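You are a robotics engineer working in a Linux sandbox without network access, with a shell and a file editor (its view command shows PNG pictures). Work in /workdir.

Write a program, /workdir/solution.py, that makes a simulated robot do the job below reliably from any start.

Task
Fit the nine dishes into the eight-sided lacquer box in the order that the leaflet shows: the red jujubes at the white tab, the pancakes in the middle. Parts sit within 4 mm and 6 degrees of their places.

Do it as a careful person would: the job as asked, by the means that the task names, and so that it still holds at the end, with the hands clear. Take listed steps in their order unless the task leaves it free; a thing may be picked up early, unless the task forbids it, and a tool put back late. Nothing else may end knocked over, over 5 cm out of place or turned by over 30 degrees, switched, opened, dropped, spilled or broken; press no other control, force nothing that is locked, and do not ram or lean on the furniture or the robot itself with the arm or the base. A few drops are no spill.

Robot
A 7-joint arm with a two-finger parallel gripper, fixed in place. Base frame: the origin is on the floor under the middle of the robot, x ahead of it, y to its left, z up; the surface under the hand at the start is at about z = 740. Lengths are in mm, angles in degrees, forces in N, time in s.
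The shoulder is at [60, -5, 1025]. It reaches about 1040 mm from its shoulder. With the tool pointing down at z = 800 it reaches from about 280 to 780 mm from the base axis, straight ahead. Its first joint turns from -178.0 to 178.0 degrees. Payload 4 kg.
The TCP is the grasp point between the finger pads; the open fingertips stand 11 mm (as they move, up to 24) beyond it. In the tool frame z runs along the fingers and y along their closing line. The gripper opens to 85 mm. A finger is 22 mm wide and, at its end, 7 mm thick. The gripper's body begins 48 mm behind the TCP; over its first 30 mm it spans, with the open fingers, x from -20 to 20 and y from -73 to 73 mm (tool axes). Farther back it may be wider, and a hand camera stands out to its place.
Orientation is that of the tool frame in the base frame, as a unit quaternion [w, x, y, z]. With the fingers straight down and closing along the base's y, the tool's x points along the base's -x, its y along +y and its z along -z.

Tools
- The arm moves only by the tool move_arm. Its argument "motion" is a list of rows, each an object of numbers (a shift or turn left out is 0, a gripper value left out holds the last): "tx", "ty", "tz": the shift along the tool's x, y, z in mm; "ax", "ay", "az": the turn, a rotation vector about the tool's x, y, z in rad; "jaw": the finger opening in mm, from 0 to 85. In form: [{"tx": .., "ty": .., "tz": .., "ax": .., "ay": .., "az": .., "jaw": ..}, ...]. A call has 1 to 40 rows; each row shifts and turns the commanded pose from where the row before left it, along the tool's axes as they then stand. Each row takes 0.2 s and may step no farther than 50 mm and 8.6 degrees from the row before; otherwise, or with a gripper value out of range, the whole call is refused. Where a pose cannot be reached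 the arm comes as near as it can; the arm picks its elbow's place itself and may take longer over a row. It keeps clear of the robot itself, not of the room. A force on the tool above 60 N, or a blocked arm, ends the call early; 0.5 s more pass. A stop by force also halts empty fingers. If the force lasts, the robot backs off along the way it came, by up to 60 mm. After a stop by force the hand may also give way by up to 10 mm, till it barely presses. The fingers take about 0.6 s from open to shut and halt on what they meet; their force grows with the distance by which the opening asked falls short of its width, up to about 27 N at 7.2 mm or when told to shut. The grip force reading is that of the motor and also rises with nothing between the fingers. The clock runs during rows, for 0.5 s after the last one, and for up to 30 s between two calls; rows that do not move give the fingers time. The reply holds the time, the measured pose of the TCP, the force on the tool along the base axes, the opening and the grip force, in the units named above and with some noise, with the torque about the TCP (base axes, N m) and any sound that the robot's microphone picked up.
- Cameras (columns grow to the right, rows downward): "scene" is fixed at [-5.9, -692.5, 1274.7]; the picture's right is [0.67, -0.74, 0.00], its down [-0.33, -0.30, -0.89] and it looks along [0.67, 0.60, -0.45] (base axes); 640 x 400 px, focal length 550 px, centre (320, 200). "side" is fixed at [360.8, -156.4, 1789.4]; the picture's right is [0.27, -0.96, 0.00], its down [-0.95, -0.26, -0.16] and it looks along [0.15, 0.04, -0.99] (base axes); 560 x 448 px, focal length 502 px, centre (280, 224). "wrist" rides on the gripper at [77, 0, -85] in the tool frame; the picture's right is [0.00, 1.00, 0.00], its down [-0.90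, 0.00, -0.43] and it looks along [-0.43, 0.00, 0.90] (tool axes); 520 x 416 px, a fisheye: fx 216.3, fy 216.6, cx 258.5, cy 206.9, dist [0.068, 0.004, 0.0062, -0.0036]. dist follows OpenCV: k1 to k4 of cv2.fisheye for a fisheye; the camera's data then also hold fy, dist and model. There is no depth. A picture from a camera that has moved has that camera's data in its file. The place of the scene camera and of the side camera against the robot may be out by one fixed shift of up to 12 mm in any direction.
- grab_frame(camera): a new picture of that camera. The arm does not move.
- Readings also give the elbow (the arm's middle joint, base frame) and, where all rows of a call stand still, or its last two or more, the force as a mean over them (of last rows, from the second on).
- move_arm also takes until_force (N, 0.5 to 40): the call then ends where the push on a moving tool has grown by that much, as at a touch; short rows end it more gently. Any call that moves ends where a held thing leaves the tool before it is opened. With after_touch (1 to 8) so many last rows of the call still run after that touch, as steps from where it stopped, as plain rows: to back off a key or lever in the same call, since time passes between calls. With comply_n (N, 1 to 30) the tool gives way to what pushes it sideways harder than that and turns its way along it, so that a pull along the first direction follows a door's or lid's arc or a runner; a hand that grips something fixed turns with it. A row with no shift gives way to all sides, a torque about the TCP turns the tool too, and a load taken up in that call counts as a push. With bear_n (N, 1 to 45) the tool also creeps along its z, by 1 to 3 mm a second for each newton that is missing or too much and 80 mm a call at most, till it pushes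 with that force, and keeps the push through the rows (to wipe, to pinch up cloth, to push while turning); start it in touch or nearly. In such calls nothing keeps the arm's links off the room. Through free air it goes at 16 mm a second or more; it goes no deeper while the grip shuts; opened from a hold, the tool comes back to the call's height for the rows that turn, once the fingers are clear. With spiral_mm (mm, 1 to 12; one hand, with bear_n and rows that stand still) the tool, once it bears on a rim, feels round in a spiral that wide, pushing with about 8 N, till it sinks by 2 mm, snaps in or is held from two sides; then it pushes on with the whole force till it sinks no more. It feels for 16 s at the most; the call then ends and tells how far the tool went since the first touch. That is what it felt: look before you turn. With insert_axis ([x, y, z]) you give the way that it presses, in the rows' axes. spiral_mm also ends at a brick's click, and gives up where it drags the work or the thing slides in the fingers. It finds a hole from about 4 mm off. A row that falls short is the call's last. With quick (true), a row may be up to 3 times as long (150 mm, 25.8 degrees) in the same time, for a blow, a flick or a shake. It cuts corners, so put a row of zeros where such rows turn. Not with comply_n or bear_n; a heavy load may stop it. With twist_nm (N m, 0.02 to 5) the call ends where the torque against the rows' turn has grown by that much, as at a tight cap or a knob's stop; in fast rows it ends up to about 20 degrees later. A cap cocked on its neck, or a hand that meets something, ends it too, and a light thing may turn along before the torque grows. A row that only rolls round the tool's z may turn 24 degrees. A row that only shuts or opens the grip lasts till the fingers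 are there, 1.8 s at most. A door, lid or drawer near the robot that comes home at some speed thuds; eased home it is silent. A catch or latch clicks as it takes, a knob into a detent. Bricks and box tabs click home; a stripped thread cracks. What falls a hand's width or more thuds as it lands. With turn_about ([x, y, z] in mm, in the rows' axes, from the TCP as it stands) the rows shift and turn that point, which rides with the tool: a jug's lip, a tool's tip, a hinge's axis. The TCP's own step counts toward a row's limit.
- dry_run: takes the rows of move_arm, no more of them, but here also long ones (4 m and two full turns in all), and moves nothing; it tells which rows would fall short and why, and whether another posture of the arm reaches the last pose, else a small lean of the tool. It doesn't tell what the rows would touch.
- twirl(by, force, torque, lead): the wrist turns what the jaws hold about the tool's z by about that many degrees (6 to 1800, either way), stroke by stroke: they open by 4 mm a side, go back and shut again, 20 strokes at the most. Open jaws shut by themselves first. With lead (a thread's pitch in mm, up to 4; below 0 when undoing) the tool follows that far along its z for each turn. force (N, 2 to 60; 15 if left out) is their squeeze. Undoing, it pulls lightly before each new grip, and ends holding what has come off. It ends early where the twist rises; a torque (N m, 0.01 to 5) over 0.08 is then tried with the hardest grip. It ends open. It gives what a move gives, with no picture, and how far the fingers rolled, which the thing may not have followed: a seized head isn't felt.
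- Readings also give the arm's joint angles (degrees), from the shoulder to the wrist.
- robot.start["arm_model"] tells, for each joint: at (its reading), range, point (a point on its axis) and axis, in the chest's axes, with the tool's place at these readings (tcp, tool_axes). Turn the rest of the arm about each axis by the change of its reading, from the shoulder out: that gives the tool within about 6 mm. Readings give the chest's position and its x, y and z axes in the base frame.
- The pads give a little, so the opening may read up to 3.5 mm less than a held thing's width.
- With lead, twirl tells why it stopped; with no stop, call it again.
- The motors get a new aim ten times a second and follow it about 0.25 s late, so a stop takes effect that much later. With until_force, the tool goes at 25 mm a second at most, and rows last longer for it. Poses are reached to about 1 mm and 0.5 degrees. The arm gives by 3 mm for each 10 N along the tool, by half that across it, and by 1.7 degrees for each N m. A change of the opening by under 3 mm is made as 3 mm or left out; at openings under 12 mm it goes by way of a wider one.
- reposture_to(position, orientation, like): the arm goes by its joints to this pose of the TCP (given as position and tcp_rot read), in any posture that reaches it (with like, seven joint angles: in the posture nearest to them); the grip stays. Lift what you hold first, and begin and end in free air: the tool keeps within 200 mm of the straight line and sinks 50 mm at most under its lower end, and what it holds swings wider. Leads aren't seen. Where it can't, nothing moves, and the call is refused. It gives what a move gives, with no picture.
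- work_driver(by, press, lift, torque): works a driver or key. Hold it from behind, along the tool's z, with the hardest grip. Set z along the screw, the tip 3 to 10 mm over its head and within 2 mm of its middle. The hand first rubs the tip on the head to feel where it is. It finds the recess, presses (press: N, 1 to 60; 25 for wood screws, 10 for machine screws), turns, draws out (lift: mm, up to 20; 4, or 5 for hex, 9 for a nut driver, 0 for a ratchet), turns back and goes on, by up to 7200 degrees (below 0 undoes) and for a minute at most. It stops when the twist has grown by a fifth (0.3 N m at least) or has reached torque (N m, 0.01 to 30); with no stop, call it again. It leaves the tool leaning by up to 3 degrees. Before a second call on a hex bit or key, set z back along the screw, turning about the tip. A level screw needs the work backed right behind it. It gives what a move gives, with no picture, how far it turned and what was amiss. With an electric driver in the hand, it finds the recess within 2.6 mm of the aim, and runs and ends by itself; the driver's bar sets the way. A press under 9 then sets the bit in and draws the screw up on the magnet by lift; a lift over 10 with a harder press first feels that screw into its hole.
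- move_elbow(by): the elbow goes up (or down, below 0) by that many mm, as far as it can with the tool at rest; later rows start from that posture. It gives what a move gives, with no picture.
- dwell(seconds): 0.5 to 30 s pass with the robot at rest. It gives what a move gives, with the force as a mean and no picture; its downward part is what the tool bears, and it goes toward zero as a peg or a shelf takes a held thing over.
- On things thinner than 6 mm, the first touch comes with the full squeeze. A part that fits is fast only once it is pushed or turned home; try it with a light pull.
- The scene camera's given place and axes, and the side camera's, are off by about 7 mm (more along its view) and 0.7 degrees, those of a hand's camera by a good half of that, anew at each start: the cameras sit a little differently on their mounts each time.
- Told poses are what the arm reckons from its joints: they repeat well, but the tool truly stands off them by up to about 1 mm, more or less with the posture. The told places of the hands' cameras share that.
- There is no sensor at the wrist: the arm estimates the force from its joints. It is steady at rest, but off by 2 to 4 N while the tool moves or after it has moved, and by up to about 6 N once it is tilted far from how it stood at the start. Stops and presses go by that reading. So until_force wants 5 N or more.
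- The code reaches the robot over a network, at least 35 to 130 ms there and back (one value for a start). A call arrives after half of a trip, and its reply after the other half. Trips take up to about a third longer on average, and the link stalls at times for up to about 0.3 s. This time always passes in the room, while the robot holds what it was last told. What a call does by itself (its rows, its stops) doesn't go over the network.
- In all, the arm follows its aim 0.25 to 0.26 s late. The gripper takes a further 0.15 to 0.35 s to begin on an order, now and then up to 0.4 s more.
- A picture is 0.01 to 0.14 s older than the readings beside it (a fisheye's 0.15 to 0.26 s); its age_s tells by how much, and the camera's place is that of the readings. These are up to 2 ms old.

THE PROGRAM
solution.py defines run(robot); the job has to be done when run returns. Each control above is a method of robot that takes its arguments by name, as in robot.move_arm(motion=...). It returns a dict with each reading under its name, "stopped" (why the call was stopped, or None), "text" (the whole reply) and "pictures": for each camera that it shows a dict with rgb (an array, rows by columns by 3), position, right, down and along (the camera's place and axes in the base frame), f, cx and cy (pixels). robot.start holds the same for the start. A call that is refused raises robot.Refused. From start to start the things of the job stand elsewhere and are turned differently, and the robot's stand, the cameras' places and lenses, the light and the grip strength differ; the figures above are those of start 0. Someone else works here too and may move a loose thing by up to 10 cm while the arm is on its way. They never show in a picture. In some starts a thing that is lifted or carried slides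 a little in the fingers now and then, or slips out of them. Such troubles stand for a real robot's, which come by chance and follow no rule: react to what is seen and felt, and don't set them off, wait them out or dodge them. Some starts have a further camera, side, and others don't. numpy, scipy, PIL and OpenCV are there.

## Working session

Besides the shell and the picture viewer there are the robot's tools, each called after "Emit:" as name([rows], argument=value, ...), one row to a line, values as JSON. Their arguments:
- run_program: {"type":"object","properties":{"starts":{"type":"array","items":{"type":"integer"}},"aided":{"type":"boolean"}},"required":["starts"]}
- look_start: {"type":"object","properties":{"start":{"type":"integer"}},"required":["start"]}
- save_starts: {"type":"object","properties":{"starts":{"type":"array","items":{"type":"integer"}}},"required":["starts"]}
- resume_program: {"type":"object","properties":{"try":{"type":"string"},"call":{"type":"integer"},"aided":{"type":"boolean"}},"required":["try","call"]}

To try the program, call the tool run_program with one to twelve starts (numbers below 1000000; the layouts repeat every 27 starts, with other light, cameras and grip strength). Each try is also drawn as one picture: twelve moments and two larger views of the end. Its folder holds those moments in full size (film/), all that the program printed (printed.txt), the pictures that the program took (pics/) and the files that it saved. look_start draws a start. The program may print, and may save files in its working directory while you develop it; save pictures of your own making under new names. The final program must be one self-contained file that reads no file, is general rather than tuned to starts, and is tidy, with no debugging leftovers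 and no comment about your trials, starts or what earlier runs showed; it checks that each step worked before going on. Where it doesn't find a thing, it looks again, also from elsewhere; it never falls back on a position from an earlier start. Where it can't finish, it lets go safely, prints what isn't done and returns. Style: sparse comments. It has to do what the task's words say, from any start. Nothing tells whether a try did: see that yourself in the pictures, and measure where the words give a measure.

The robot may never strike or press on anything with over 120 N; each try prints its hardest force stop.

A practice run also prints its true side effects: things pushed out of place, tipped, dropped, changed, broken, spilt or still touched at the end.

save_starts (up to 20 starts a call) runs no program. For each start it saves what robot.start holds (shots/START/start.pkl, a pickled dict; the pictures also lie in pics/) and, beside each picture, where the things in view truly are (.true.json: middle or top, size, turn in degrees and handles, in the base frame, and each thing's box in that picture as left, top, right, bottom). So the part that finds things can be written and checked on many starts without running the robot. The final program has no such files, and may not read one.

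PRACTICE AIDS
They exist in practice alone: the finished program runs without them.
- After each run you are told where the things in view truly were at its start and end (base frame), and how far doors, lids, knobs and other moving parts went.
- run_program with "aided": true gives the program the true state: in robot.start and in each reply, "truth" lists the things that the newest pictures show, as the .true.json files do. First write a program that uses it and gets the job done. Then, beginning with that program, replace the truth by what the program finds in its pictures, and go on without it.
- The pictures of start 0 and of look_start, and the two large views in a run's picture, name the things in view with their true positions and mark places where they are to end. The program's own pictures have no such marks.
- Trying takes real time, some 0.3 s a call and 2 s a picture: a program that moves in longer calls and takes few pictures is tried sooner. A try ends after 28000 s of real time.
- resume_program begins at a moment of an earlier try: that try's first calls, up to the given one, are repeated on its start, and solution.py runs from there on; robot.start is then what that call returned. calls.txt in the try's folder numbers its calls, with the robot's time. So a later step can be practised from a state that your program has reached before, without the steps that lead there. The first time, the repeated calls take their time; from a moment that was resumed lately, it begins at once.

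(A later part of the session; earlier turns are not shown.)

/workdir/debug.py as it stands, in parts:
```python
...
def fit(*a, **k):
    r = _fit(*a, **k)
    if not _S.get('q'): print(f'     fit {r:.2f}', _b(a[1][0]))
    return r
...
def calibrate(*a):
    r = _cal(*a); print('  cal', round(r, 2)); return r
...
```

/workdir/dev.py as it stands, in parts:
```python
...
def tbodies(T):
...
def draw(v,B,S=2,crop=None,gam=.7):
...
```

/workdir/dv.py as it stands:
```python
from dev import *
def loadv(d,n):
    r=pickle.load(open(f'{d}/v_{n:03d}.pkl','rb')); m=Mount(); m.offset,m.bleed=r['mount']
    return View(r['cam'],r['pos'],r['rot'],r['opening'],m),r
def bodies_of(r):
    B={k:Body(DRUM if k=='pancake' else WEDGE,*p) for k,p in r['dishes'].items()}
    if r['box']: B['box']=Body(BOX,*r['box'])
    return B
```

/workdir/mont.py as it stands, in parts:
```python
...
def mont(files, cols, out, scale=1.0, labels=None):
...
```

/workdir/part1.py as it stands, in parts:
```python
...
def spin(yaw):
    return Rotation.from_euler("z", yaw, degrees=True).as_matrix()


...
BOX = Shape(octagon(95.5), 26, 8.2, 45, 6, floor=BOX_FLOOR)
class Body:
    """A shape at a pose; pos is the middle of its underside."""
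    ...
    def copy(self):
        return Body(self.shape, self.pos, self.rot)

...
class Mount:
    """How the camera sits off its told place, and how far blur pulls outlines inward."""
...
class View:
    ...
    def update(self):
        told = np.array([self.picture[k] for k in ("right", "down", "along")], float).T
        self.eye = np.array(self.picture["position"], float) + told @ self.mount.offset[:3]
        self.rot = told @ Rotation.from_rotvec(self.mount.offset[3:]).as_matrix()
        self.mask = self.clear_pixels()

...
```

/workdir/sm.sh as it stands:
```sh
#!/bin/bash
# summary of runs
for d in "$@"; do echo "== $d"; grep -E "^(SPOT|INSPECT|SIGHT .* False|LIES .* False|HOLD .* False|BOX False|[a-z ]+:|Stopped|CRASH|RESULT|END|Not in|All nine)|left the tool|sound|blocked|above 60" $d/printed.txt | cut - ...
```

Emit:
run_program(starts=[10,11,20,22,24,14], aided=true)

```text
start 10: the program ran to its end; ended at 93 s after 63 calls; force stops 0; side effects: none; picture: runs/011_start10/film.png
truly, at the start (base frame, mm): eight-sided lacquer box middle [611.0, 7.0, 753.0], turned -91.0 degrees; jujube dish middle [671.0, -179.0, 760.0], turned -169.0 degrees; chestnut dish middle [668.0, 193.0, 760.0], turned -130.0 degrees; sesame sweet dish middle [532.0, 203.0, 760.0], turned -15.0 degrees; pine nut dish middle [511.0, -181.0, 760.0], turned 71.0 degrees; ginkgo nut dish middle [691.0, 316.0, 760.0], turned -107.0 degrees; persimmon dish middle [513.0, -351.0, 760.0], turned -99.0 degrees; walnut dish middle [688.0, -330.0, 760.0], turned 91.0 degrees; rice puff dish middle [541.0, 319.0, 760.0], turned 75.0 degrees; pancake dish middle [592.0, -265.0, 767.0], turned -79.0 degrees; grey feast tray middle [592.0, -265.0, 746.0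], turned -89.0 degrees
truly, at the end (base frame, mm): eight-sided lacquer box middle [611.0, 7.0, 753.0], turned -91.0 degrees; jujube dish middle [671.0, -179.0, 760.0], turned -169.0 degrees; chestnut dish middle [668.0, 193.0, 760.0], turned -130.0 degrees; sesame sweet dish middle [532.0, 203.0, 760.0], turned -15.0 degrees; pine nut dish middle [511.0, -181.0, 760.0], turned 71.0 degrees; ginkgo nut dish middle [691.0, 316.0, 760.0], turned -107.0 degrees; persimmon dish middle [513.0, -351.0, 760.0], turned -99.0 degrees; walnut dish middle [688.0, -330.0, 760.0], turned 91.0 degrees; rice puff dish middle [541.0, 319.0, 760.0], turned 75.0 degrees; pancake dish middle [592.0, -265.0, 767.0], turned -79.0 degrees

   mv t92 [ 475.4  170.6 1000.    22.3    0.    -0. ] err[-467.4 -286.5    0.   -43.9   -0.2    0. ] F[-2.1 -0.1  2. ] w85.3 j[  1 133  92]  
   look 31
     fit 0.26 [ 102.1 -228.   742.5] y42.7 t0.0
     fit 0.25 [-259.1 -160.   746.3] y-0.2 t0.2
     fit 0.14 [ 43.8 143.8 743.6] y38.0 t0.0
     fit 0.21 [ -77.4 -218.2  757.2] y44.0 t0.3
     fit 0.10 [  95.9 -144.3  740.5] y11.5 t0.0
     fit 0.10 [ 78.5 -53.3 746.5] y21.1 t0.1
Stopped: the box is not to be seen
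   mv t93 [   8.  -115.9 1000.   -21.6   -0.2    0. ] err[0. 0. 0. 0. 0. 0.] F[-2.2  0.   1.9] w85.3 j[  1 133  92]  
Not in the box: jujube, chestnut, sesame sweet, pine nut, ginkgo nut, persimmon, walnut, rice puff, pancake
RESULT FAIL [425.6 164.    0. ] [217.5 245.  269.3 208.3 310.5 425.6 401.7 272.3 273.3]
END 93.1 31
                                                                                                                                                                                                                                                                                                                                                                                                                                                                                                                                                                                                                                                                                                                                                                                                                                                                                                                                                                                                                                                                                                                                                                                                                                                                                                                                                                                                                                                                                                                                                                                                                                                                                                                                                                     .

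start 11: the program ran to its end; ended at 368 s after 249 calls; force stops 0; side effects: none; picture: runs/011_start11/film.png
truly, at the start (base frame, mm): eight-sided lacquer box middle [603.0, 57.0, 753.0], turned -81.0 degrees; jujube dish middle [694.0, -154.0, 760.0], turned -172.0 degrees; chestnut dish middle [669.0, 251.0, 760.0], turned -127.0 degrees; sesame sweet dish middle [533.0, 255.0, 760.0], turned -12.0 degrees; pine nut dish middle [534.0, -148.0, 760.0], turned 68.0 degrees; ginkgo nut dish middle [672.0, 367.0, 760.0], turned -72.0 degrees; persimmon dish middle [528.0, -318.0, 760.0], turned -102.0 degrees; walnut dish middle [688.0, -324.0, 760.0], turned -77.0 degrees; rice puff dish middle [536.0, 371.0, 760.0], turned 78.0 degrees; pancake dish middle [610.0, -255.0, 767.0], turned 178.0 degrees; grey feast tray middle [611.0, -236.0, 746.0], turned -92.0 degrees
truly, at the end (base frame, mm): eight-sided lacquer box middle [604.0, 51.0, 753.0], turned -80.0 degrees; jujube dish middle [554.0, 42.0, 768.0], turned -80.0 degrees; chestnut dish middle [578.0, 4.0, 768.0], turned -35.0 degrees; sesame sweet dish middle [622.0, -7.0, 768.0], turned 10.0 degrees; pine nut dish middle [660.0, 17.0, 768.0], turned 54.0 degrees; ginkgo nut dish middle [671.0, 61.0, 768.0], turned 100.0 degrees; persimmon dish middle [647.0, 100.0, 768.0], turned 144.0 degrees; walnut dish middle [603.0, 110.0, 768.0], turned -171.0 degrees; rice puff dish middle [564.0, 86.0, 768.0], turned -125.0 degrees; pancake dish middle [611.0, 52.0, 775.0], turned -171.0 degrees; cream feast tray middle [572.0, 265.0, 746.0], turned -79.0 degrees; platter leaflet middle [870.0, 60.0, 873.0], turned -90.0 degrees; grey feast tray middle [611.0, -236.0, 746.0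], turned -92.0 degrees
ES pancake True
     fit 0.96 [577.    4.1 752.1] y-35.2 t0.0
     seek 0.91 d [0.1 0.3 0.2] 0.8 tilt 0.0
     col [5.01, 0.24, 1.14]
LIES chestnut True
     fit 0.85 [647.   99.9 751.9] y143.9 t0.0
     seek 0.73 d [-0.3  0.1 -0.1] 0.1 tilt 0.0
     col [4.64, 0.63, 0.68]
LIES persimmon True
INSPECT 9
   mv t365 [552.9 109.7 920.   12.5   0.3  -0.2] err[-0.4  0.2  0.4  0.   0.   0. ] F[-0.1 -0.5 -1.2] w85.1 j[-18  85  -9]  
All nine dishes are in the box.
   mv t367 [556.8  47.  916.    5.4   0.   -0. ] err[ 0.2  0.1  0.2  0.2 -0.1  0.3] F[-0.1 -0.7  0.1] w85.1 j[-18  86  -9]  
   look 69
   mv t368 [557.   47.1 917.2   5.6  -0.1   0.3] err[ 0.   0.1  0.   0.  -0.1 -0. ] F[-0.1 -0.8 -0.2] w85.1 j[-18  86  -9]  
RESULT OK [1.9 1.  0. ] [0.3 0.1 1.3 1.6 1.9 1.5 1.5 0.5 1. ]
END 367.9 69
                                                                                                                                                                                                                                                                                                                                                                                                                                                                                                                                                                                                                                                                                                                                                                                                                                                                                                                                                                                                                                                                                                                                                                                                                                                                                                                                                                                                                                                                                                                                                                                                                                           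                                                                                                                          .

start 20: the program ran to its end; ended at 409 s after 259 calls; force stops 0; side effects: none; picture: runs/011_start20/film.png
truly, at the start (base frame, mm): eight-sided lacquer box middle [595.0, 57.0, 753.0], turned -92.0 degrees; jujube dish middle [655.0, -128.0, 760.0], turned -167.0 degrees; chestnut dish middle [668.0, 247.0, 760.0], turned -125.0 degrees; sesame sweet dish middle [532.0, 247.0, 760.0], turned -10.0 degrees; pine nut dish middle [495.0, -138.0, 760.0], turned 73.0 degrees; ginkgo nut dish middle [668.0, 363.0, 760.0], turned -70.0 degrees; persimmon dish middle [506.0, -308.0, 760.0], turned -97.0 degrees; walnut dish middle [665.0, -298.0, 760.0], turned -72.0 degrees; rice puff dish middle [532.0, 363.0, 760.0], turned 80.0 degrees; pancake dish middle [580.0, -218.0, 767.0], turned -77.0 degrees; cream feast tray middle [600.0, 305.0, 746.0], turned -90.0 degrees
truly, at the end (base frame, mm): eight-sided lacquer box middle [595.0, 57.0, 753.0], turned -92.0 degrees; jujube dish middle [558.0, 57.0, 768.0], turned -91.0 degrees; chestnut dish middle [668.0, 247.0, 760.0], turned -125.0 degrees; sesame sweet dish middle [532.0, 247.0, 760.0], turned -10.0 degrees; pine nut dish middle [495.0, -138.0, 760.0], turned 73.0 degrees; ginkgo nut dish middle [668.0, 363.0, 760.0], turned -70.0 degrees; persimmon dish middle [506.0, -308.0, 760.0], turned -97.0 degrees; walnut dish middle [665.0, -298.0, 760.0], turned -72.0 degrees; rice puff dish middle [532.0, 363.0, 760.0], turned 80.0 degrees; pancake dish middle [580.0, -218.0, 767.0], turned -77.0 degrees; cream feast tray middle [600.0, 305.0, 746.0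], turned -90.0 degrees; grey feast tray middle [580.0, -218.0, 746.0], turned -87.0 degrees; platter leaflet middle [873.0, 107.0, 873.0], turned -89.0 degrees
 fit 0.85 [602.4  55.8 739.9] y-91.9 t0.0
BOX True [602.4  55.8 740. ] y-91.9 t0.0
     fit 0.89 [603.1  55.1 740.1] y-91.9 t0.0
BOX True [603.1  55.1 740. ] y-91.9 t0.0
INSPECT 0
Stopped: the jujube dish would not go in
   mv t406 [542.3 112.1 920.   12.9  -0.4   0.1] err[0.6 0.  0.1 0.  0.  0. ] F[ 1.4  0.9 -0.4] w85.2 j[19 88  9]  
Not in the box: jujube, chestnut, sesame sweet, pine nut, ginkgo nut, persimmon, walnut, rice puff, pancake
   mv t407 [548.3  49.6 916.    5.8   0.   -0. ] err[-0.3  0.5  0.4  0.2 -0.1  0.2] F[2.8 0.2 0.9] w85.2 j[21 89 11]  
   look 125
   mv t408 [548.   50.1 917.4   6.   -0.1   0.2] err[ 0.3 -0.1  0.3 -0.   0.   0. ] F[1.6 0.6 0.5] w85.2 j[21 89 11]  
RESULT FAIL [428.6 158.    0. ] [ 14.1 254.8 258.7 212.2 308.5 428.6 418.1 265.  275.8]
END 408.5 125
                                                                                                                                                                                                                                                                                                                                                                                                                                                                                                                                                                                                                                                                                                                                                                                                                                                                                                                                                                                                                                                                                                                                                                                                                                                                                                                                                                                                                                                                                                  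                                                                                                                                                                                                                                                                   .

start 22: the program ran to its end; ended at 307 s after 219 calls; force stops 0; side effects: none; picture: runs/011_start22/film.png
truly, at the start (base frame, mm): eight-sided lacquer box middle [630.0, 65.0, 753.0], turned -90.0 degrees; jujube dish middle [695.0, -124.0, 760.0], turned -170.0 degrees; chestnut dish middle [673.0, 251.0, 760.0], turned -123.0 degrees; sesame sweet dish middle [537.0, 247.0, 760.0], turned -8.0 degrees; pine nut dish middle [535.0, -123.0, 760.0], turned 70.0 degrees; ginkgo nut dish middle [669.0, 367.0, 760.0], turned -68.0 degrees; persimmon dish middle [534.0, -293.0, 760.0], turned -100.0 degrees; walnut dish middle [714.0, -228.0, 760.0], turned -83.0 degrees; rice puff dish middle [533.0, 363.0, 760.0], turned 82.0 degrees; pancake dish middle [615.0, -208.0, 767.0], turned -80.0 degrees; grey feast tray middle [615.0, -208.0, 746.0], turned -90.0 degrees
truly, at the end (base frame, mm): eight-sided lacquer box middle [631.0, 64.0, 753.0], turned -89.0 degrees; jujube dish middle [580.0, 64.0, 768.0], turned -89.0 degrees; chestnut dish middle [598.0, 22.0, 768.0], turned -45.0 degrees; sesame sweet dish middle [640.0, 5.0, 768.0], turned 0.0 degrees; pine nut dish middle [682.0, 23.0, 768.0], turned 46.0 degrees; ginkgo nut dish middle [698.0, 65.0, 768.0], turned 90.0 degrees; persimmon dish middle [681.0, 106.0, 768.0], turned 135.0 degrees; walnut dish middle [640.0, 123.0, 768.0], turned -180.0 degrees; rice puff dish middle [598.0, 106.0, 768.0], turned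 -135.0 degrees; pancake dish middle [639.0, 64.0, 775.0], turned -45.0 degrees; platter leaflet middle [872.0, 67.0, 873.0], turned -90.0 degrees; cream feast tray middle [603.0, 307.0, 746.0], turned -88.0 degrees; grey feast tray middle [615.0, -208.0, 746.0], turned -90.0 degrees
]
LIES walnut True
     fit 0.56 [699.7  63.4 752.1] y90.5 t0.0
     seek 0.58 d [ 0.3 -0.2  0.2] -0.1 tilt 0.0
     col [4.92, -0.35, 0.95]
LIES ginkgo nut True
     fit 0.78 [681.8 104.2 752.4] y135.6 t0.0
     seek 0.82 d [-0.8  0.8  0.4] 0.2 tilt 0.0
     col [4.67, 0.65, 0.71]
LIES persimmon True
INSPECT 9
   mv t305 [579.4 120.1 920.   12.7  -0.2  -0.1] err[-0.6 -0.3  0.1  0.   0.   0. ] F[ 1.1 -0.7 -0.3] w85.1 j[-46  78 -24]  
All nine dishes are in the box.
   mv t306 [585.3  56.9 916.    6.2   0.   -0. ] err[ 0.2  0.5 -0.8  0.2  0.1 -0.1] F[ 0.5 -0.7  1.3] w85.1 j[-46  80 -24]  
   look 58
   mv t307 [585.5  57.4 916.2   6.4   0.1  -0.1] err[0.1 0.1 0.1 0.1 0.  0. ] F[ 0.2 -0.5  1.4] w85.1 j[-46  79 -24]  
RESULT OK [2. 1. 0.] [0.9 0.3 0.2 0.6 0.2 1.2 2.  1.7 0.1]
END 307.4 58
                                                                                                                                                                                                                                                                                                                                                                                                                                                                                                                                                                                                                                                                                                                                                                                                                                                                                                                                                                                                                                                                                                                                                                                                                                                                                                                                                                      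                                                                                                                                                                                                                                                                                                                                                                                               .

start 24: the program ran to its end; ended at 313 s after 219 calls; force stops 0; side effects: none; picture: runs/011_start24/film.png
truly, at the start (base frame, mm): eight-sided lacquer box middle [639.0, 8.0, 753.0], turned -98.0 degrees; jujube dish middle [653.0, -188.0, 760.0], turned -162.0 degrees; chestnut dish middle [668.0, 197.0, 760.0], turned -125.0 degrees; sesame sweet dish middle [532.0, 197.0, 760.0], turned -10.0 degrees; pine nut dish middle [494.0, -209.0, 760.0], turned 78.0 degrees; ginkgo nut dish middle [670.0, 341.0, 760.0], turned -32.0 degrees; persimmon dish middle [517.0, -378.0, 760.0], turned -92.0 degrees; walnut dish middle [671.0, -291.0, 760.0], turned -96.0 degrees; rice puff dish middle [532.0, 313.0, 760.0], turned 80.0 degrees; pancake dish middle [585.0, -283.0, 767.0], turned -72.0 degrees; cream feast tray middle [600.0, 255.0, 746.0], turned -90.0 degrees
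truly, at the end (base frame, mm): eight-sided lacquer box middle [639.0, 8.0, 753.0], turned -98.0 degrees; jujube dish middle [588.0, 16.0, 768.0], turned -98.0 degrees; chestnut dish middle [599.0, -28.0, 768.0], turned -53.0 degrees; sesame sweet dish middle [639.0, -52.0, 768.0], turned -8.0 degrees; pine nut dish middle [683.0, -40.0, 768.0], turned 37.0 degrees; ginkgo nut dish middle [706.0, -1.0, 768.0], turned 82.0 degrees; persimmon dish middle [694.0, 42.0, 768.0], turned 127.0 degrees; walnut dish middle [655.0, 66.0, 768.0], turned 172.0 degrees; rice puff dish middle [612.0, 55.0, 768.0], turned -143.0 degrees; pancake dish middle [647.0, 7.0, 775.0], turned -53.0 degrees; platter leaflet middle [875.0, 24.0, 873.0], turned -90.0 degrees; cream feast tray middle [600.0, 255.0, 746.0], turned -90.0 degrees; grey feast tray middle [585.0, -283.0, 746.0], turned -82.0 degrees
IES walnut True
     fit 0.86 [639.4 -52.  752. ] y-8.1 t0.0
     seek 0.88 d [ 0.1 -0.2 -0. ] -0.1 tilt 0.0
     col [4.16, 0.16, 0.08]
LIES sesame sweet True
     fit 0.62 [599.4 -28.5 752.1] y-52.8 t0.0
     seek 0.62 d [-0.5 -0.3  0.1] 0.1 tilt 0.0
     col [5.26, 0.27, 1.07]
LIES chestnut True
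INSPECT 9
   mv t310 [591.8  69.9 920.    7.9   0.1   0.1] err[ 0.1 -0.5  0.2 -0.   0.   0. ] F[-0.5 -1.  -0.7] w85.3 j[-10  78  -4]  
All nine dishes are in the box.
   mv t312 [592.4   6.5 916.    0.7   0.   -0. ] err[-0.5  0.1 -0.3 -0.1  0.   0. ] F[ 0.3 -1.  -1.6] w85.3 j[-7 80 -4]  
   look 58
   mv t313 [591.9   6.6 916.7   0.6   0.   -0. ] err[ 0.5 -0.6  0.   0.   0.   0. ] F[ 0.1 -1.  -1.4] w85.3 j[-7 79 -4]  
RESULT OK [1.2 0.  0. ] [1.  1.  0.5 0.6 0.7 0.4 0.7 1.2 0.1]
END 313.2 58
                                                                                                                                                                                                                                                                                                                                                                                                                                                                                                                                                                                                                                                                                                                                                                                                                                                                                                                                                                                                                                                                                                                                                                                                                                                                                                                                                                                                                                                                                                                                                                                                                                                                                                                                                                     .

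start 14: the program ran to its end; ended at 419 s after 284 calls; force stops 0; side effects: none; picture: runs/011_start14/film.png
truly, at the start (base frame, mm): eight-sided lacquer box middle [405.0, -470.0, 753.0], turned -132.0 degrees; jujube dish middle [331.0, -665.0, 760.0], turned 148.0 degrees; chestnut dish middle [612.0, -404.0, 760.0], turned -170.0 degrees; sesame sweet dish middle [516.0, -308.0, 760.0], turned -55.0 degrees; pine nut dish middle [212.0, -558.0, 760.0], turned 28.0 degrees; ginkgo nut dish middle [718.0, -349.0, 760.0], turned -156.0 degrees; persimmon dish middle [99.0, -684.0, 760.0], turned -142.0 degrees; walnut dish middle [280.0, -753.0, 760.0], turned 43.0 degrees; rice puff dish middle [598.0, -226.0, 760.0], turned 35.0 degrees; pancake dish middle [215.0, -675.0, 767.0], turned -122.0 degrees; grey feast tray middle [215.0, -675.0, 746.0], turned -132.0 degrees
truly, at the end (base frame, mm): eight-sided lacquer box middle [406.0, -470.0, 753.0], turned -132.0 degrees; jujube dish middle [368.0, -435.0, 768.0], turned -132.0 degrees; chestnut dish middle [352.0, -479.0, 768.0], turned -87.0 degrees; sesame sweet dish middle [371.0, -519.0, 768.0], turned -42.0 degrees; pine nut dish middle [414.0, -534.0, 768.0], turned 2.0 degrees; ginkgo nut dish middle [455.0, -515.0, 768.0], turned 48.0 degrees; persimmon dish middle [471.0, -473.0, 768.0], turned 93.0 degrees; walnut dish middle [452.0, -433.0, 768.0], turned 137.0 degrees; rice puff dish middle [410.0, -416.0, 768.0], turned -178.0 degrees; pancake dish middle [411.0, -475.0, 775.0], turned -88.0 degrees; cream feast tray middle [605.0, -315.0, 746.0], turned -135.0 degrees; grey feast tray middle [215.0, -675.0, 746.0], turned -132.0 degrees; platter leaflet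 middle [656.0, -639.0, 873.0], turned -136.0 degrees
e
     fit 0.76 [ 455.8 -516.1  752.4] y47.4 t0.0
     seek 0.74 d [ 0.2 -0.1  0.5] 0.3 tilt 0.0
     col [4.88, -0.35, 0.99]
LIES ginkgo nut True
     fit 0.68 [ 411.  -475.5  752.7] y-132.9 t0.0
     seek 0.68 d [ 0.1 -1.   0.7] -0.6 tilt 0.0
     col [5.44, 0.04, 0.08]
LIES pancake True
INSPECT 9
   mv t416 [ 430.7 -394.1  920.   -46.7   -0.1    0. ] err[-0.7 -0.5 -1.1  0.   0.   0. ] F[ 0.5  1.3 -1.3] w85.1 j[19 78 10]  
All nine dishes are in the box.
   mv t417 [ 379.1 -431.7  916.   -53.5    0.    -0. ] err[0.3 0.2 1.  0.1 0.3 0.1] F[-0.8  1.2  0.2] w85.1 j[20 79 11]  
   look 86
   mv t418 [ 379.4 -431.5  918.   -53.4    0.3    0.1] err[-0.1  0.  -0.3  0.1 -0.   0. ] F[-0.4  1.   0.1] w85.1 j[20 79 11]  
RESULT OK [1.6 1.  0. ] [0.9 1.2 1.5 1.1 0.8 0.7 1.6 1.2 1. ]
END 418.5 86
                                                                                                                                                                                                                                                                                                                                                                                                                                                                                                                                                                                                                                                                                                                                                                                                                                                                                                                                                                                                                                                                                                                                                                                                                                                                                                                                                                                                                                                                                                                                                                                                             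                                                                                                                                                        .
```

```bash
cd /workdir; head -50 runs/011_start10/printed.txt | cut -c1-150; ./sm.sh runs/011_start11 runs/011_start14 runs/011_start22
```

```text
     fit 0.53 [612.5  11.5 731.3] y41.8 t0.8
     fit 0.85 [615.9   8.4 739.7] y43.2 t0.1
     fit 0.23 [ 631.  -215.3  737.5] y24.6 t0.1
     fit 0.13 [ 535.8 -227.3  748.6] y39.6 t0.1
     fit 0.16 [ 632.8 -316.   738. ] y32.5 t0.1
     fit 0.22 [ 634.1 -320.2  739.3] y13.4 t0.0
   mv t3 [ 657.5   44.4  916.  -139.1    0.    -0. ] err[ 0.3  0.5 -0.5 -0.  -0.2 -0.2] F[-1.7  0.7  2.5] w85.3 j[  16   63 -136]  
   look 1
   mv t6 [615.1  63.4 846.  -89.1   0.   -0. ] err[-0.6 -0.3  0.5 -0.2 -0.2  0.3] F[0.5 0.2 2.4] w85.3 j[  2  78 -94]  
   look 2
   mv t8 [577.1   3.3 892.1 -44.1  20.    0.3] err[ 0.4 -0.3 -0.8  0.4  0.3 -0.1] F[ 1.2 -0.4  1.3] w85.3 j[-22  83 -34]  
   look 3
   mv t11 [523.7   7.  847.4   0.9   0.3 -22. ] err[ 0.1 -0.1  0.1 -0.2  0.1  0.2] F[-1.5 -1.1  0.5] w85.3 j[ -9 122 -21]  
   look 4
   mv t13 [577.6 -31.1 846.   45.9   0.   -0. ] err[-1.1  0.2  0.9  0.1 -0.1 -0.3] F[-0.7  0.   1.8] w85.3 j[-31  88  29]  
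   look 5
   mv t16 [616.1  -2.2 897.6  90.9 -20.   -0.3] err[ 0.2  0.1 -0.3 -0.  -0.1  0.2] F[-0.5  0.3  0.7] w85.3 j[-33  74  56]  
   look 6
     fit 0.99 [613.3   5.5 741.1] y43.0 t0.1
     fit 0.29 [876.9  -1.  736.9] y26.6 t0.2
     fit 0.20 [ 871.3 -141.2  738.4] y-0.9 t0.0
     fit 0.20 [ 854.9 -154.1  736.9] y36.7 t0.0
     fit 0.24 [846.2   7.8 735.1] y31.4 t0.1
     fit 0.23 [ 836.3 -176.3  747.7] y-1.9 t0.4
  cal 0.5
   mv t20 [ 505.    0. 1000.    0.    0.   -0.] err[ 0.5 -0.2  0.  -0.3  0.1 -0.1] F[ 0.1 -0.1  0.7] w85.3 j[-24  89  -9]  
   look 7
     fit 0.83 [620.7   3.1 742.4] y41.8 t0.2
     fit 0.20 [576.7 248.6 752.2] y4.4 t0.2
     fit 0.15 [ 563.9 -222.9  748.1] y29.2 t0.1
     fit 0.17 [ 554.2 -212.8  759.4] y-0.6 t0.2
     fit 0.14 [ 628.1 -206.3  744.4] y25.2 t0.0
     fit 0.10 [ 657.9 -206.8  735. ] y8.2 t0.1
   mv t24 [ 662.6   38.6  916.  -139.7    0.    -0. ] err[-0.4  1.2  0.1  0.3 -0.1  0.2] F[-1.7  0.2  0.1] w85.3 j[   9   61 -139]  
   look 8
   mv t27 [620.4  58.1 846.  -89.7   0.   -0. ] err[ 0.  -0.4  0.7  0.   0.1 -0.1] F[0.7 0.8 1. ] w85.3 j[ -2  77 -97]  
   look 9
   mv t29 [581.8  -1.7 892.1 -44.7  20.    0.1] err[ 0.6  0.8  0.   0.2 -0.1 -0.1] F[ 0.1 -0.5 -0.3] w85.3 j[-27  82 -37]  
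   look 10
   mv t32 [528.5   2.5 847.4   0.3   0.1 -22. ] err[-1.  -0.3 -0.1 -0.1 -0.2  0.3] F[-0.1  0.4  1.1] w85.3 j[-11 121 -27]  
   look 11
   mv t34 [582.  -36.1 846.   45.3   0.   -0. ] err[ 0.2  0.1 -0.6 -0.2  0.4 -0.3] F[0.1 1.3 1.9] w85.3 j[-37  86  26]  
   look 12
   mv t37 [620.8  -7.6 897.6  90.3 -20.   -0.1] err[-0.3  0.7 -0.4  0.  -0.4  0.1] F[-1.4  0.9 -0.2] w85.3 j[-38  73  54]  
   look 13
     fit 0.99 [613.2   5.6 741.2] y43.2 t0.1
     fit 0.25 [880.4   1.1 734.7] y31.7 t0.1
     fit 0.23 [ 872.2 -136.4  738.8] y6.5 t0.0
     fit 0.25 [ 839.7 -179.4  744.1] y0.8 t0.3
     fit 0.15 [642.2 209.4 747.4] y14.7 t0.0
== runs/011_start11
   mv t109 [618.3  -1.2 835.5   8.7   0.1  -0.2] err[-148.5  175.7  -31.8  -17.6   -0.1    0.3] F[0.  0.6 0.7] w0.0 j[-12 105 -42]  stopped in row 5: the held thing left 
sesame sweet: it slipped out
SIGHT sesame sweet False [469.9 174.4 766.2] y-8.8 t0.3
SIGHT ginkgo nut False [671.9 368.1 742.8] y-71.7 t0.5
INSPECT 9
All nine dishes are in the box.
RESULT OK [1.9 1.  0. ] [0.3 0.1 1.3 1.6 1.9 1.5 1.5 0.5 1. ]
END 367.9 69
== runs/011_start14
SPOT walnut [  91.8 -513.7  744. ]
LIES rice puff False
INSPECT 8
INSPECT 9
All nine dishes are in the box.
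RESULT OK [1.6 1.  0. ] [0.9 1.2 1.5 1.1 0.8 0.7 1.6 1.2 1. ]
END 418.5 86
== runs/011_start22
INSPECT 9
All nine dishes are in the box.
RESULT OK [2. 1. 0.] [0.9 0.3 0.2 0.6 0.2 1.2 2.  1.7 0.1]
END 307.4 58
```

```bash
cd /workdir; sed -n 55,150p runs/011_start20/printed.txt | cut -c1-190
```

```text
PREP [ 2.6  1.  -5.3] [0.25, -0.16, -0.23] 0.42 box [602.8  55.4 740. ] y-91.8 t0.0 wood [5.18, 0.16, 0.21]
  plan jujube room 9.0 [ 654.7 -129.9  780.3] [13.4  0.5 -0. ] tw 26 open 73.9999999999992
   mv t36 [638.4 -62.4 870.9  13.4   0.5  -0. ] err[ 0.9 -0.7  1.   0.1 -0.1  0.1] F[0.8 0.9 0. ] w74.4 j[-3 70 19]  
   look 11
   mv t38 [ 654.7 -130.5  845.3   13.4    0.5   -0. ] err[-0.7  0.3  0.1  0.1 -0.  -0.1] F[ 1.7  1.2 -1.6] w74.4 j[-3 65 25]  
   look 12
     seek 0.35 d [ 2.6 -0.7 -1.6] -0.5 tilt 3.4
     fit 0.68 [ 652.1 -129.5  741.8] y-167.0 t3.4
     fit 0.00 [ 652.  -129.5  741.8] y-167.0 t3.4
SIGHT jujube False [ 654.7 -129.5  743.5] y-166.6 t0.5
   mv t40 [ 587.8 -180.2  935.   -18.8    0.    -0. ] err[ 0.4  0.3  0.  -0.3  0.   0.1] F[1.8 1.5 0. ] w85.2 j[ 5 72  2]  
   look 13
   mv t42 [614.9 -55.7 935.   -5.7   0.   -0. ] err[-0.1  0.4 -0.4  0.1 -0.1  0. ] F[0.6 0.9 0.2] w85.2 j[ 2 72  1]  
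   look 14
  found 3 s [(0.96, 'W', 495, -139, 745), (0.93, 'W', 665, -298, 745), (0.85, 'D', 580, -219, 745), (0.84, 'W', 505, -308, 745), (0.7, 'W', 665, -205, 744)]
     col [5.37, 0.03, 0.14]
     col [4.51, 0.36, 0.34]
     col [5.56, 0.0, 0.0]
     col [5.13, 0.42, 0.69]
     col [3.96, 1.08, 0.02]
IDENT [13, 14] 
      jujube [ 665.4 -205.3  743.7] y-166.2 t0.2 [4.23, 1.0, 0.01] 
      pine nut [ 494.9 -138.7  744.7] y73.4 t0.3 [5.32, 0.04, 0.15] 
      persimmon [ 505.5 -308.4  745.1] y-96.2 t0.5 [5.01, 0.51, 0.68] 
      walnut [ 664.8 -298.4  744.7] y-71.7 t0.2 [4.47, 0.36, 0.32] 
      pancake [ 580.  -218.6  744.7] y13.2 t0.3 [5.56, -0.0, -0.0]
  plan jujube room 9.0 [ 665.4 -205.4  780.6] [13.8  0.2  0. ] tw 33 open 73.9999999999992
   mv t47 [ 648.7 -137.6  870.8   13.8    0.2    0. ] err[-0.1 -0.2 -0.3  0.1 -0.1  0.1] F[ 1.9  2.  -0.2] w74.4 j[-3 64 26]  
   look 15
   mv t49 [ 665.4 -205.6  845.6   13.8    0.2    0. ] err[-0.4  0.2  0.9 -0.   0.2 -0.2] F[-0.9  1.1  0.5] w74.4 j[-3 56 32]  
   look 16
     seek 0.79 d [ 0.  -0.6  0.7] -0.0 tilt 0.3
     fit 0.70 [ 665.2 -204.8  744.5] y-166.2 t0.4
     fit 0.88 [ 665.3 -204.7  744.4] y-166.3 t0.3
     fit 0.80 [ 665.2 -204.8  744.4] y-166.1 t0.0
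     fit 0.89 [ 665.3 -204.8  744.4] y-166.3 t0.0
SIGHT jujube True [ 665.3 -204.8  744.4] y-166.3 t0.0
  plan jujube room 9.0 [ 665.3 -204.8  781.2] [13.7  0.   0. ] tw 32 open 73.9999999999992
   mv t50 [ 665.3 -204.8  809.2   13.7    0.     0. ] err[ 0.4 -0.4 -0.6  0.1 -0.1 -0.1] F[ 1.4  0.2 -1.3] w74.4 j[-2 58 31]  
   mv t52 [ 665.3 -204.8  781.2   13.7    0.     0. ] err[-0.5  0.3  0.1  0.1 -0.1 -0.1] F[ 3.  -0.3  0.4] w74.0 j[-2 59 31] feel 
   jaws 0 56.0 43.4
   mv t56 [ 664.8 -204.6  805.3   13.8   -0.1   -0.1] err[ 0.3  0.3 -0.1 -0.   0.   0. ] F[ 1.6  0.6 -1.4] w56.0 j[-2 58 31]  
   look 17
     fit 0.68 [ 664.2 -204.7  764.9] y-166.2 t0.4
HOLD jujube True [-1.   0.1 40.3] -0.3 at [ 664.2 -204.7  764.9] y-166.2 t0.4
CAN jujube True
   mv t60 [543.3  58.5 838.3  88.2  -0.3   0. ] err[ 1.6  0.2  1.1 -0.4  0.1  0.1] F[ 0.1  0.2 -0.3] w56.0 j[-22  94  66]  
   look 18
     fit 0.75 [545.2  57.3 801.8] y-92.1 t0.7
HOLD jujube True [-1.2  0.5 37.6] 0.5 at [545.2  57.3 801.8] y-92.1 t0.7
     fit 0.86 [602.8  55.  740. ] y-91.8 t0.0
BOX True [602.8  55.  740. ] y-91.8 t0.0
   mv t61 [539.   57.9 835.6  88.2   0.5   0. ] err[-0.4  0.3  0.5  0.2 -0.  -0. ] F[ 3.4 -0.1 -1.2] w56.0 j[-22  96  66] feel 
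   mv t63 [539.   57.9 810.6  88.2   0.5   0. ] err[-0.2 -0.   0.4 -0.1 -0.1  0.1] F[ 2.4 -0.2  1.1] w53.6 j[-21  97  65] feel 
   mv t64 [544.1  57.8 810.6  88.2   0.5   0. ] err[-4.1  0.   0.5 -0.1 -0.  -0. ] F[3.  0.9 0.8] w0.0 j[-21  97  65] feel stopped in row 1: the held thing left the tool; the commanded pose 
jujube: it slipped out
   mv t65 [540.   57.8 840.   88.1   0.5  -0. ] err[-0.1 -0.3  0.2 -0.   0.   0.2] F[ 2.8 -0.7 -1.5] w0.0 j[-22  95  66]  
   mv t68 [554.9 -13.2 900.   -1.5   0.   -0. ] err[-0.2 -0.  -0.3  0.   0.2 -0.1] F[ 3.2  2.4 -0.1] w85.2 j[ 1 90  1]  
   look 19
   mv t70 [542.2 112.2 900.   13.1   0.   -0. ] err[ 0.2  0.3 -1.1  0.  -0.2 -0. ] F[ 2.4 -0.3  0.5] w85.2 j[-4 89 -2]  
   look 20
     fit 0.85 [602.7  55.5 739.9] y-91.8 t0.0
BOX True [602.7  55.5 740. ] y-91.8 t0.0
     fit 0.90 [602.7  55.  739.9] y-91.8 t0.0
BOX True [602.7  55.  740. ] y-91.8 t0.0
INSPECT 0
  plan jujube room 9.0 [540.4  56.9 810.3] [88. -0. -0.] tw 81 open 73.9999999999992
   mv t74 [470.4  59.3 900.3  88.   -0.   -0. ] err[ 0.4  0.1  0.3  0.   0.1 -0.2] F[ 2.   1.6 -0.9] w74.4 j[-24 105  67]  
   look 21
   mv t75 [540.4  56.9 875.3  88.   -0.   -0. ] err[-0.6 -0.1 -1.4  0.  -0.1  0.3] F[2.3 0.2 1.4] w74.4 j[-22  93  68]  
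   look 22
     seek 0.27 d [-7.1  6.1 -2. ] 0.2 tilt 3.1
     fit 0.24 [546.7  63.8 771.5] y-91.8 t3.2
     fit 0.28 [546.8  63.8 771.5] y-91.7 t3.2
SIGHT jujube False [540.4  56.9 773.5] y-92.0 t0.0
   mv t79 [493.7 -11.2 935.   -1.5   0.   -0. ] err[-0.2 -0.1  1.5 -0.1  0.2 -0.2] F[ 2.5  0.5 -1.4] w85.2 j[ 0 99  0]  
   look 23
   mv t81 [479.1 112.2 935.   15.    0.   -0. ] err[-0.5 -0.3 -1.1 -0.2 -0.2  0.1] F[2.3 0.5 0.9] w85.2 j[-6 98 -3]  
   look 24
  found 4 s [(0.94, 'W', 495, -138, 746), (0.88, 'W', 532, 246, 744), (0.88, 'D', 580, -219, 744), (0.78, 'W', 531, 365, 741), (0.62, 'W', 655, -290, 747), (0.6, 'W', 557, 56, 750)]
     col [5.39, 0.03, 0.13]
     col [4.44, 0.02, -0.07]
     col [5.56, -0.0, -0.0]
     col [5.3, 0.25, -0.2]
     col None
     col [4.21, 1.02, 0.01]
IDENT [23, 24] 
      jujube [557.   55.8 750. ] y-92.6 t0.6 [4.23, 1.0, 0.01] 
      sesame sweet [532.3 245.7 744. ] y-10.5 t0.6 [4.42, 0.02, -0.06] 
      pine nut [ 495.4 -138.1  745.6] y74.0 t0.4 [5.32, 0.04, 0.15] 
      rice puff [531.4 364.7 740.8] y80.4 t0.8 [5.01, 0.38, -0.24] 
      pancake [ 579.7 -219.1  744.1] y13.0 t0.1 [5.56, -0.0, -0.0]
  plan jujube room 9.0 [557.4  55.9 786.8] [87.4 -0.1  0.6] tw 81 open 73.9999999999992
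   mv t88 [488.2  59.2 877.5  87.4  -0.1   0.6] err[ 0.7 -0.3  0.5  0.1 -0.   0.1] F[3.3 1.4 0.2] w74.4 j[-23 102  66]  
   look 25
   mv t89 [558.1  56.1 851.8  87.4  -0.1   0.6] err[ 0.5  0.8 -0.3  0.1 -0.   0.1] F[ 1.6 -1.3  0.5] w74.4 j[-21  90  68]  
```

```bash
cd /workdir; sed -n 150,185p runs/011_start20/printed.txt | cut -c1-190; grep -n -B12 -A12 "left the tool" runs/011_start11/printed.txt | cut -c1-190; ls runs/011_start20/film | head -20
```

```text
   mv t89 [558.1  56.1 851.8  87.4  -0.1   0.6] err[ 0.5  0.8 -0.3  0.1 -0.   0.1] F[ 1.6 -1.3  0.5] w74.4 j[-21  90  68]  
   look 26
     seek 0.31 d [0.1 0.3 3.4] 0.5 tilt 1.6
     fit 0.25 [557.4  55.7 753.4] y-92.0 t1.6
     fit 0.37 [557.3  55.7 753.4] y-92.0 t1.6
SIGHT jujube False [557.   55.8 750. ] y-92.6 t0.6
jujube: it could not be measured
   mv t93 [554.7 -13.2 900.   -1.5   0.   -0. ] err[-0.5  0.1 -0.3  0.3  0.1  0.1] F[ 0.6  0.3 -0.3] w85.2 j[ 2 90  2]  
   look 27
   mv t95 [542.  112.2 900.   13.1   0.   -0. ] err[ 1.   0.  -0.4 -0.1 -0.3 -0. ] F[3.3 1.4 0.9] w85.2 j[-2 89 -2]  
   look 28
     fit 0.85 [602.5  55.6 739.9] y-91.8 t0.0
BOX True [602.5  55.6 740. ] y-91.8 t0.0
     fit 0.89 [602.7  54.9 739.9] y-91.9 t0.0
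BOX True [602.7  54.9 740. ] y-91.9 t0.0
INSPECT 0
  plan jujube room 9.0 [557.4  55.9 786.8] [87.4 -0.1  0.6] tw 81 open 73.9999999999992
   mv t98 [488.2  59.2 877.5  87.4  -0.1   0.6] err[ 0.3 -0.6  0.1  0.1  0.2 -0.1] F[1.7 2.4 1.3] w74.4 j[-22 102  66]  
   look 29
   mv t100 [558.1  56.1 851.8  87.4  -0.1   0.6] err[-1.2  0.  -1.3 -0.4  0.2  0.1] F[1.  0.6 1.2] w74.4 j[-20  90  68]  
   look 30
     seek 0.32 d [-0.1  0.4  3.2] 1.1 tilt 1.1
     fit 0.25 [557.5  55.9 753.1] y-91.5 t1.1
     fit 0.37 [557.5  55.9 753.2] y-91.4 t1.1
SIGHT jujube False [557.   55.8 750. ] y-92.6 t0.6
   mv t104 [509.9 -12.3 935.   -1.6   0.   -0. ] err[ 0.9  0.4  0.7  0.3  0.2 -0.1] F[ 2.  -0.3 -1.5] w85.2 j[ 1 95  1]  
   look 31
   mv t106 [496.  111.7 935.   14.4   0.   -0. ] err[-0.2 -0.  -0.6 -0.2 -0.5 -0.1] F[3.3 0.7 1.4] w85.2 j[-4 95 -3]  
   look 32
  found 4 s [(0.92, 'W', 667, 246, 744), (0.92, 'W', 494, -139, 745), (0.87, 'D', 580, -220, 743), (0.87, 'W', 532, 246, 744), (0.83, 'W', 532, 362, 743), (0.62, 'W', 557, 56, 747), (0.59, '
     col [5.5, 0.05, 0.74]
     col [5.48, 0.02, 0.12]
     col [5.56, 0.0, -0.0]
     col [4.55, 0.02, -0.07]
     col [5.31, 0.25, -0.2]
     col [4.23, 1.03, 0.01]
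149-     fit 0.92 [532.3 254.9 744.3] y-11.7 t0.0
150-     fit 0.99 [532.1 254.9 744.3] y-11.6 t0.0
151-SIGHT sesame sweet True [532.1 254.9 744.3] y-11.6 t0.0
152-  plan sesame sweet room 9.0 [532.1 254.9 781.2] [-11.6   0.    0. ] tw 40 open 73.9999999999992
153-   mv t102 [532.1 254.9 809.2 -11.6   0.    0. ] err[-0.1 -0.5 -0.5 -0.   0.1 -0.2] F[-0.1 -0.8  1.3] w73.9 j[-11  86 -48]  
154-   mv t104 [532.1 254.9 781.2 -11.6   0.    0. ] err[-0.2  0.4 -0.3 -0.   0.1  0.3] F[ 0.4 -0.3  3.1] w73.9 j[-11  86 -48] feel 
155-   jaws 0 56.1 38.7
156-   mv t107 [532.  255.5 805.4 -11.6   0.1   0.3] err[ 0.3 -0.1  0.   0.   0.   0. ] F[ 0.  -0.3 -1.4] w56.1 j[-11  85 -48]  
157-   look 23
158-     fit 0.93 [532.3 255.3 767.9] y-11.6 t0.6
159-HOLD sesame sweet True [ 0.2  0.1 37.5] 0.2 at [532.3 255.3 767.9] y-11.6 t0.6
160-CAN sesame sweet True
161:   mv t109 [618.3  -1.2 835.5   8.7   0.1  -0.2] err[-148.5  175.7  -31.8  -17.6   -0.1    0.3] F[0.  0.6 0.7] w0.0 j[-12 105 -42]  stopped in row 5: the held thing left the tool; the co
162-sesame sweet: it slipped out
163-  plan sesame sweet room 9.0 [470.1 174.4 803.1] [-8.8  0.   0.3] tw 32 open 73.9999999999992
164-   mv t111 [469.8 174.5 840.   -8.8   0.    0.1] err[ 0.2 -0.3 -0.1 -0.  -0.  -0.1] F[-0.2  0.6 -0.4] w0.0 j[-13 103 -41]  
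165-   mv t112 [459.8 105.2 893.1  -8.8   0.    0.3] err[-0.4  0.  -0.2  0.   0.1 -0.1] F[ 0.9  0.4 -0.1] w74.2 j[-14 106 -31]  
166-   look 24
167-   mv t114 [470.5 174.3 868.1  -8.8   0.    0.3] err[ 0.3  0.6 -0.1  0.  -0.2  0.1] F[0.7 0.3 0.5] w74.2 j[-13 101 -40]  
168-   look 25
169-     seek 0.21 d [6.5 5.7 2.2] 14.9 tilt 0.6
170-     fit 0.19 [477.3 179.1 768.4] y6.1 t0.6
171-     fit 0.19 [477.2 179.  768.4] y6.0 t0.6
172-SIGHT sesame sweet False [469.9 174.4 766.2] y-8.8 t0.3
173-   mv t116 [444.   96.5 935.   14.1   0.   -0. ] err[-0.2 -0.3 -0.1 -0.1  0.2  0.3] F[ 0.6  0.4 -0.4] w85.1 j[-20 105  -8]  
00_0s.png
01_16s.png
02_47s.png
03_65s.png
04_93s.png
05_112s.png
06_145s.png
07_174s.png
08_227s.png
09_272s.png
10_345s.png
11_409s.png
```

```bash
cd /workdir; python3 - <<'E'
from dv import *
ims=[]
for n in (19,25,26):
    v,r=loadv('runs/011_start20',n); B=bodies_of(r); T=tbodies(r['truth'])
    ims.append(draw(v,[],3,(B['box'].top,130)))
    ims.append(draw(v,[T['box'],T['jujube']],3,(B['box'].top,130)))
mont(ims[::2]+ims[1::2],3,'v/a.png',0.7)
E
```

```text
(no output)
```

View /workdir/v/a.png

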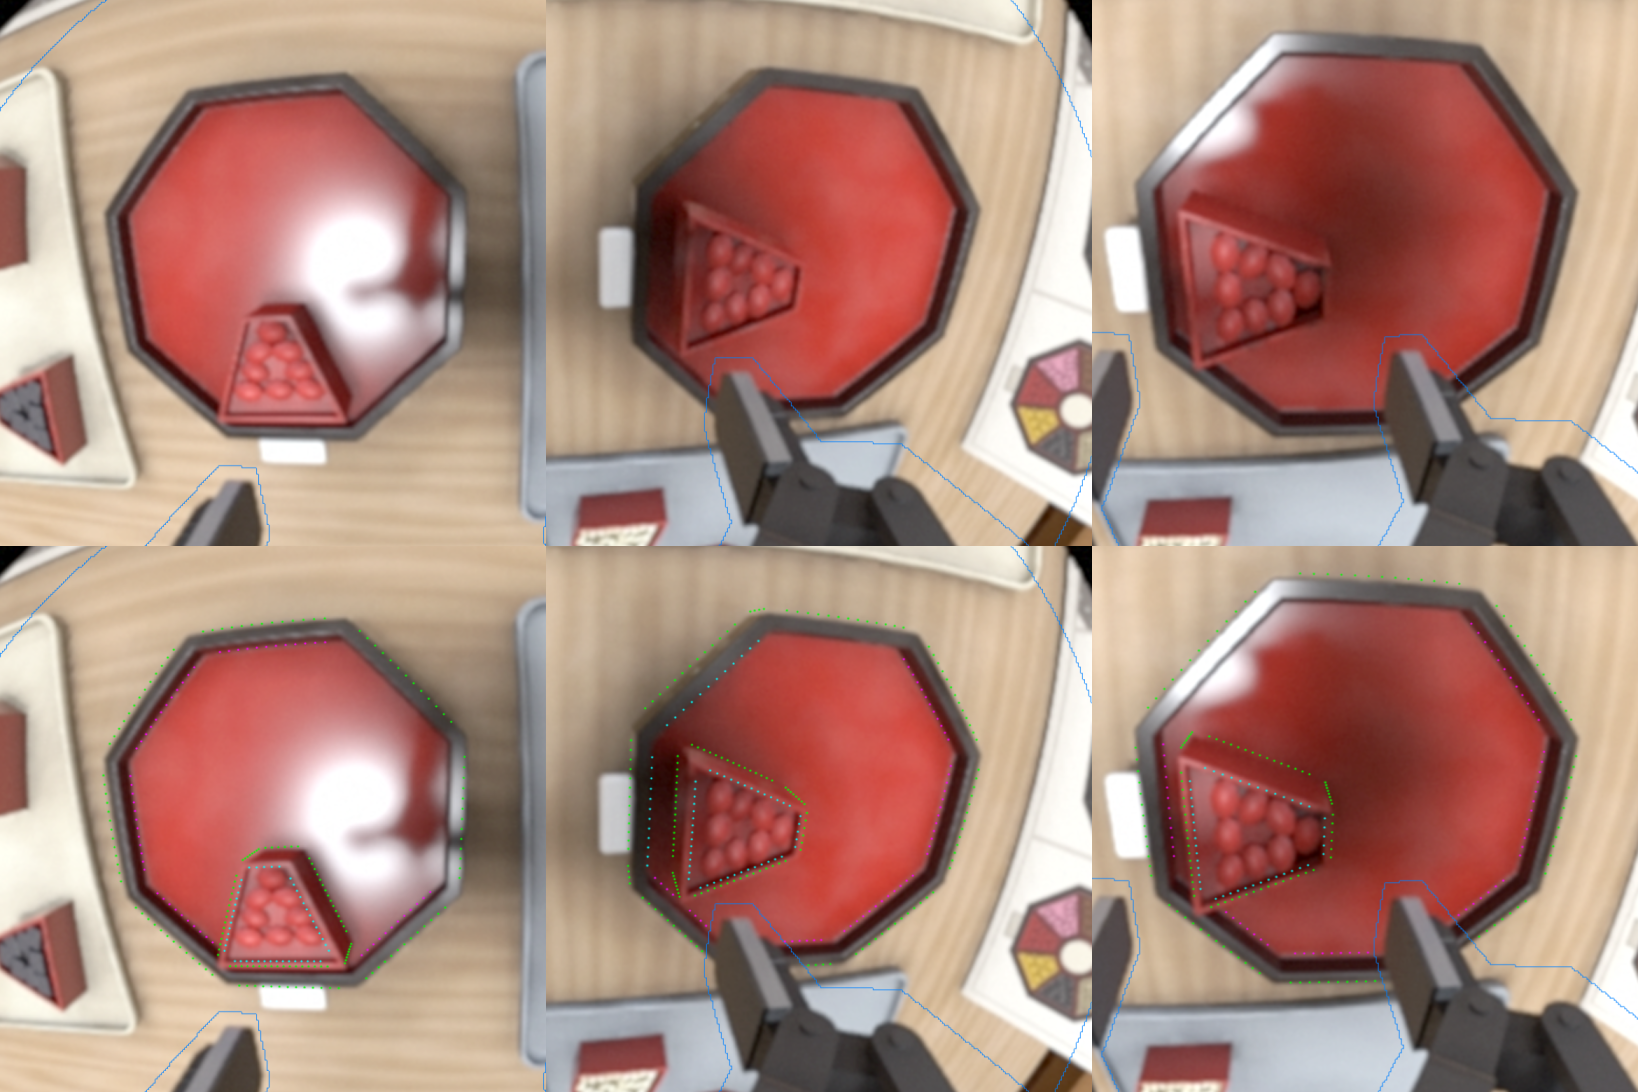

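```bash
cd /workdir; grep -h "  cal" runs/01[01]*/printed.txt | tr '\n' ' '; python3 - <<'E'
from dv import *
m=Mount(); vs=[]
for n in range(1,7):
    v,r=loadv('runs/011_start10',n); v.mount=m; v.update(); vs.append(v)
b=Body(BOX,[613.3,5.5,740],spin(43))
ims=[draw(v,[b],2,(b.top,140)) for v in vs]
print(calibrate(vs,[b],m),m.offset[:3],np.degrees(m.offset[3:]),m.bleed,b.pos,b.yaw)
print([round(fit([v],[b.copy()],[],[.1]*6,(1.5,)),2) for v in vs])
ims=[draw(v,[b],2,(b.top,140)) for v in vs]
mont(ims,3,'v/a.png',0.9)
E
```

```text
  cal 0.98   cal 0.86   cal 0.96   cal 0.87   cal 0.97   cal 0.86   cal 0.99   cal 0.87   cal 0.5   cal 0.5   cal 0.51   cal 0.5   cal 0.97   cal 0.85   cal 0.46   cal 0.45   cal 0.43   cal 0.99   cal 0.88   cal 0.97   cal 0.84   cal 0.97   cal 0.87   cal 0.98   cal 0.87 0.5051724137931034 [-3.4001757  -8.14928167 -8.06219363] [-2.44184937 -0.38589026  0.78759835] 0.36551840860144613 [619.40799545   5.75194632 739.99943063] 42.12656984848777
[np.float64(0.45), np.float64(0.49), np.float64(0.61), np.float64(0.32), np.float64(0.49), np.float64(0.6)]
```

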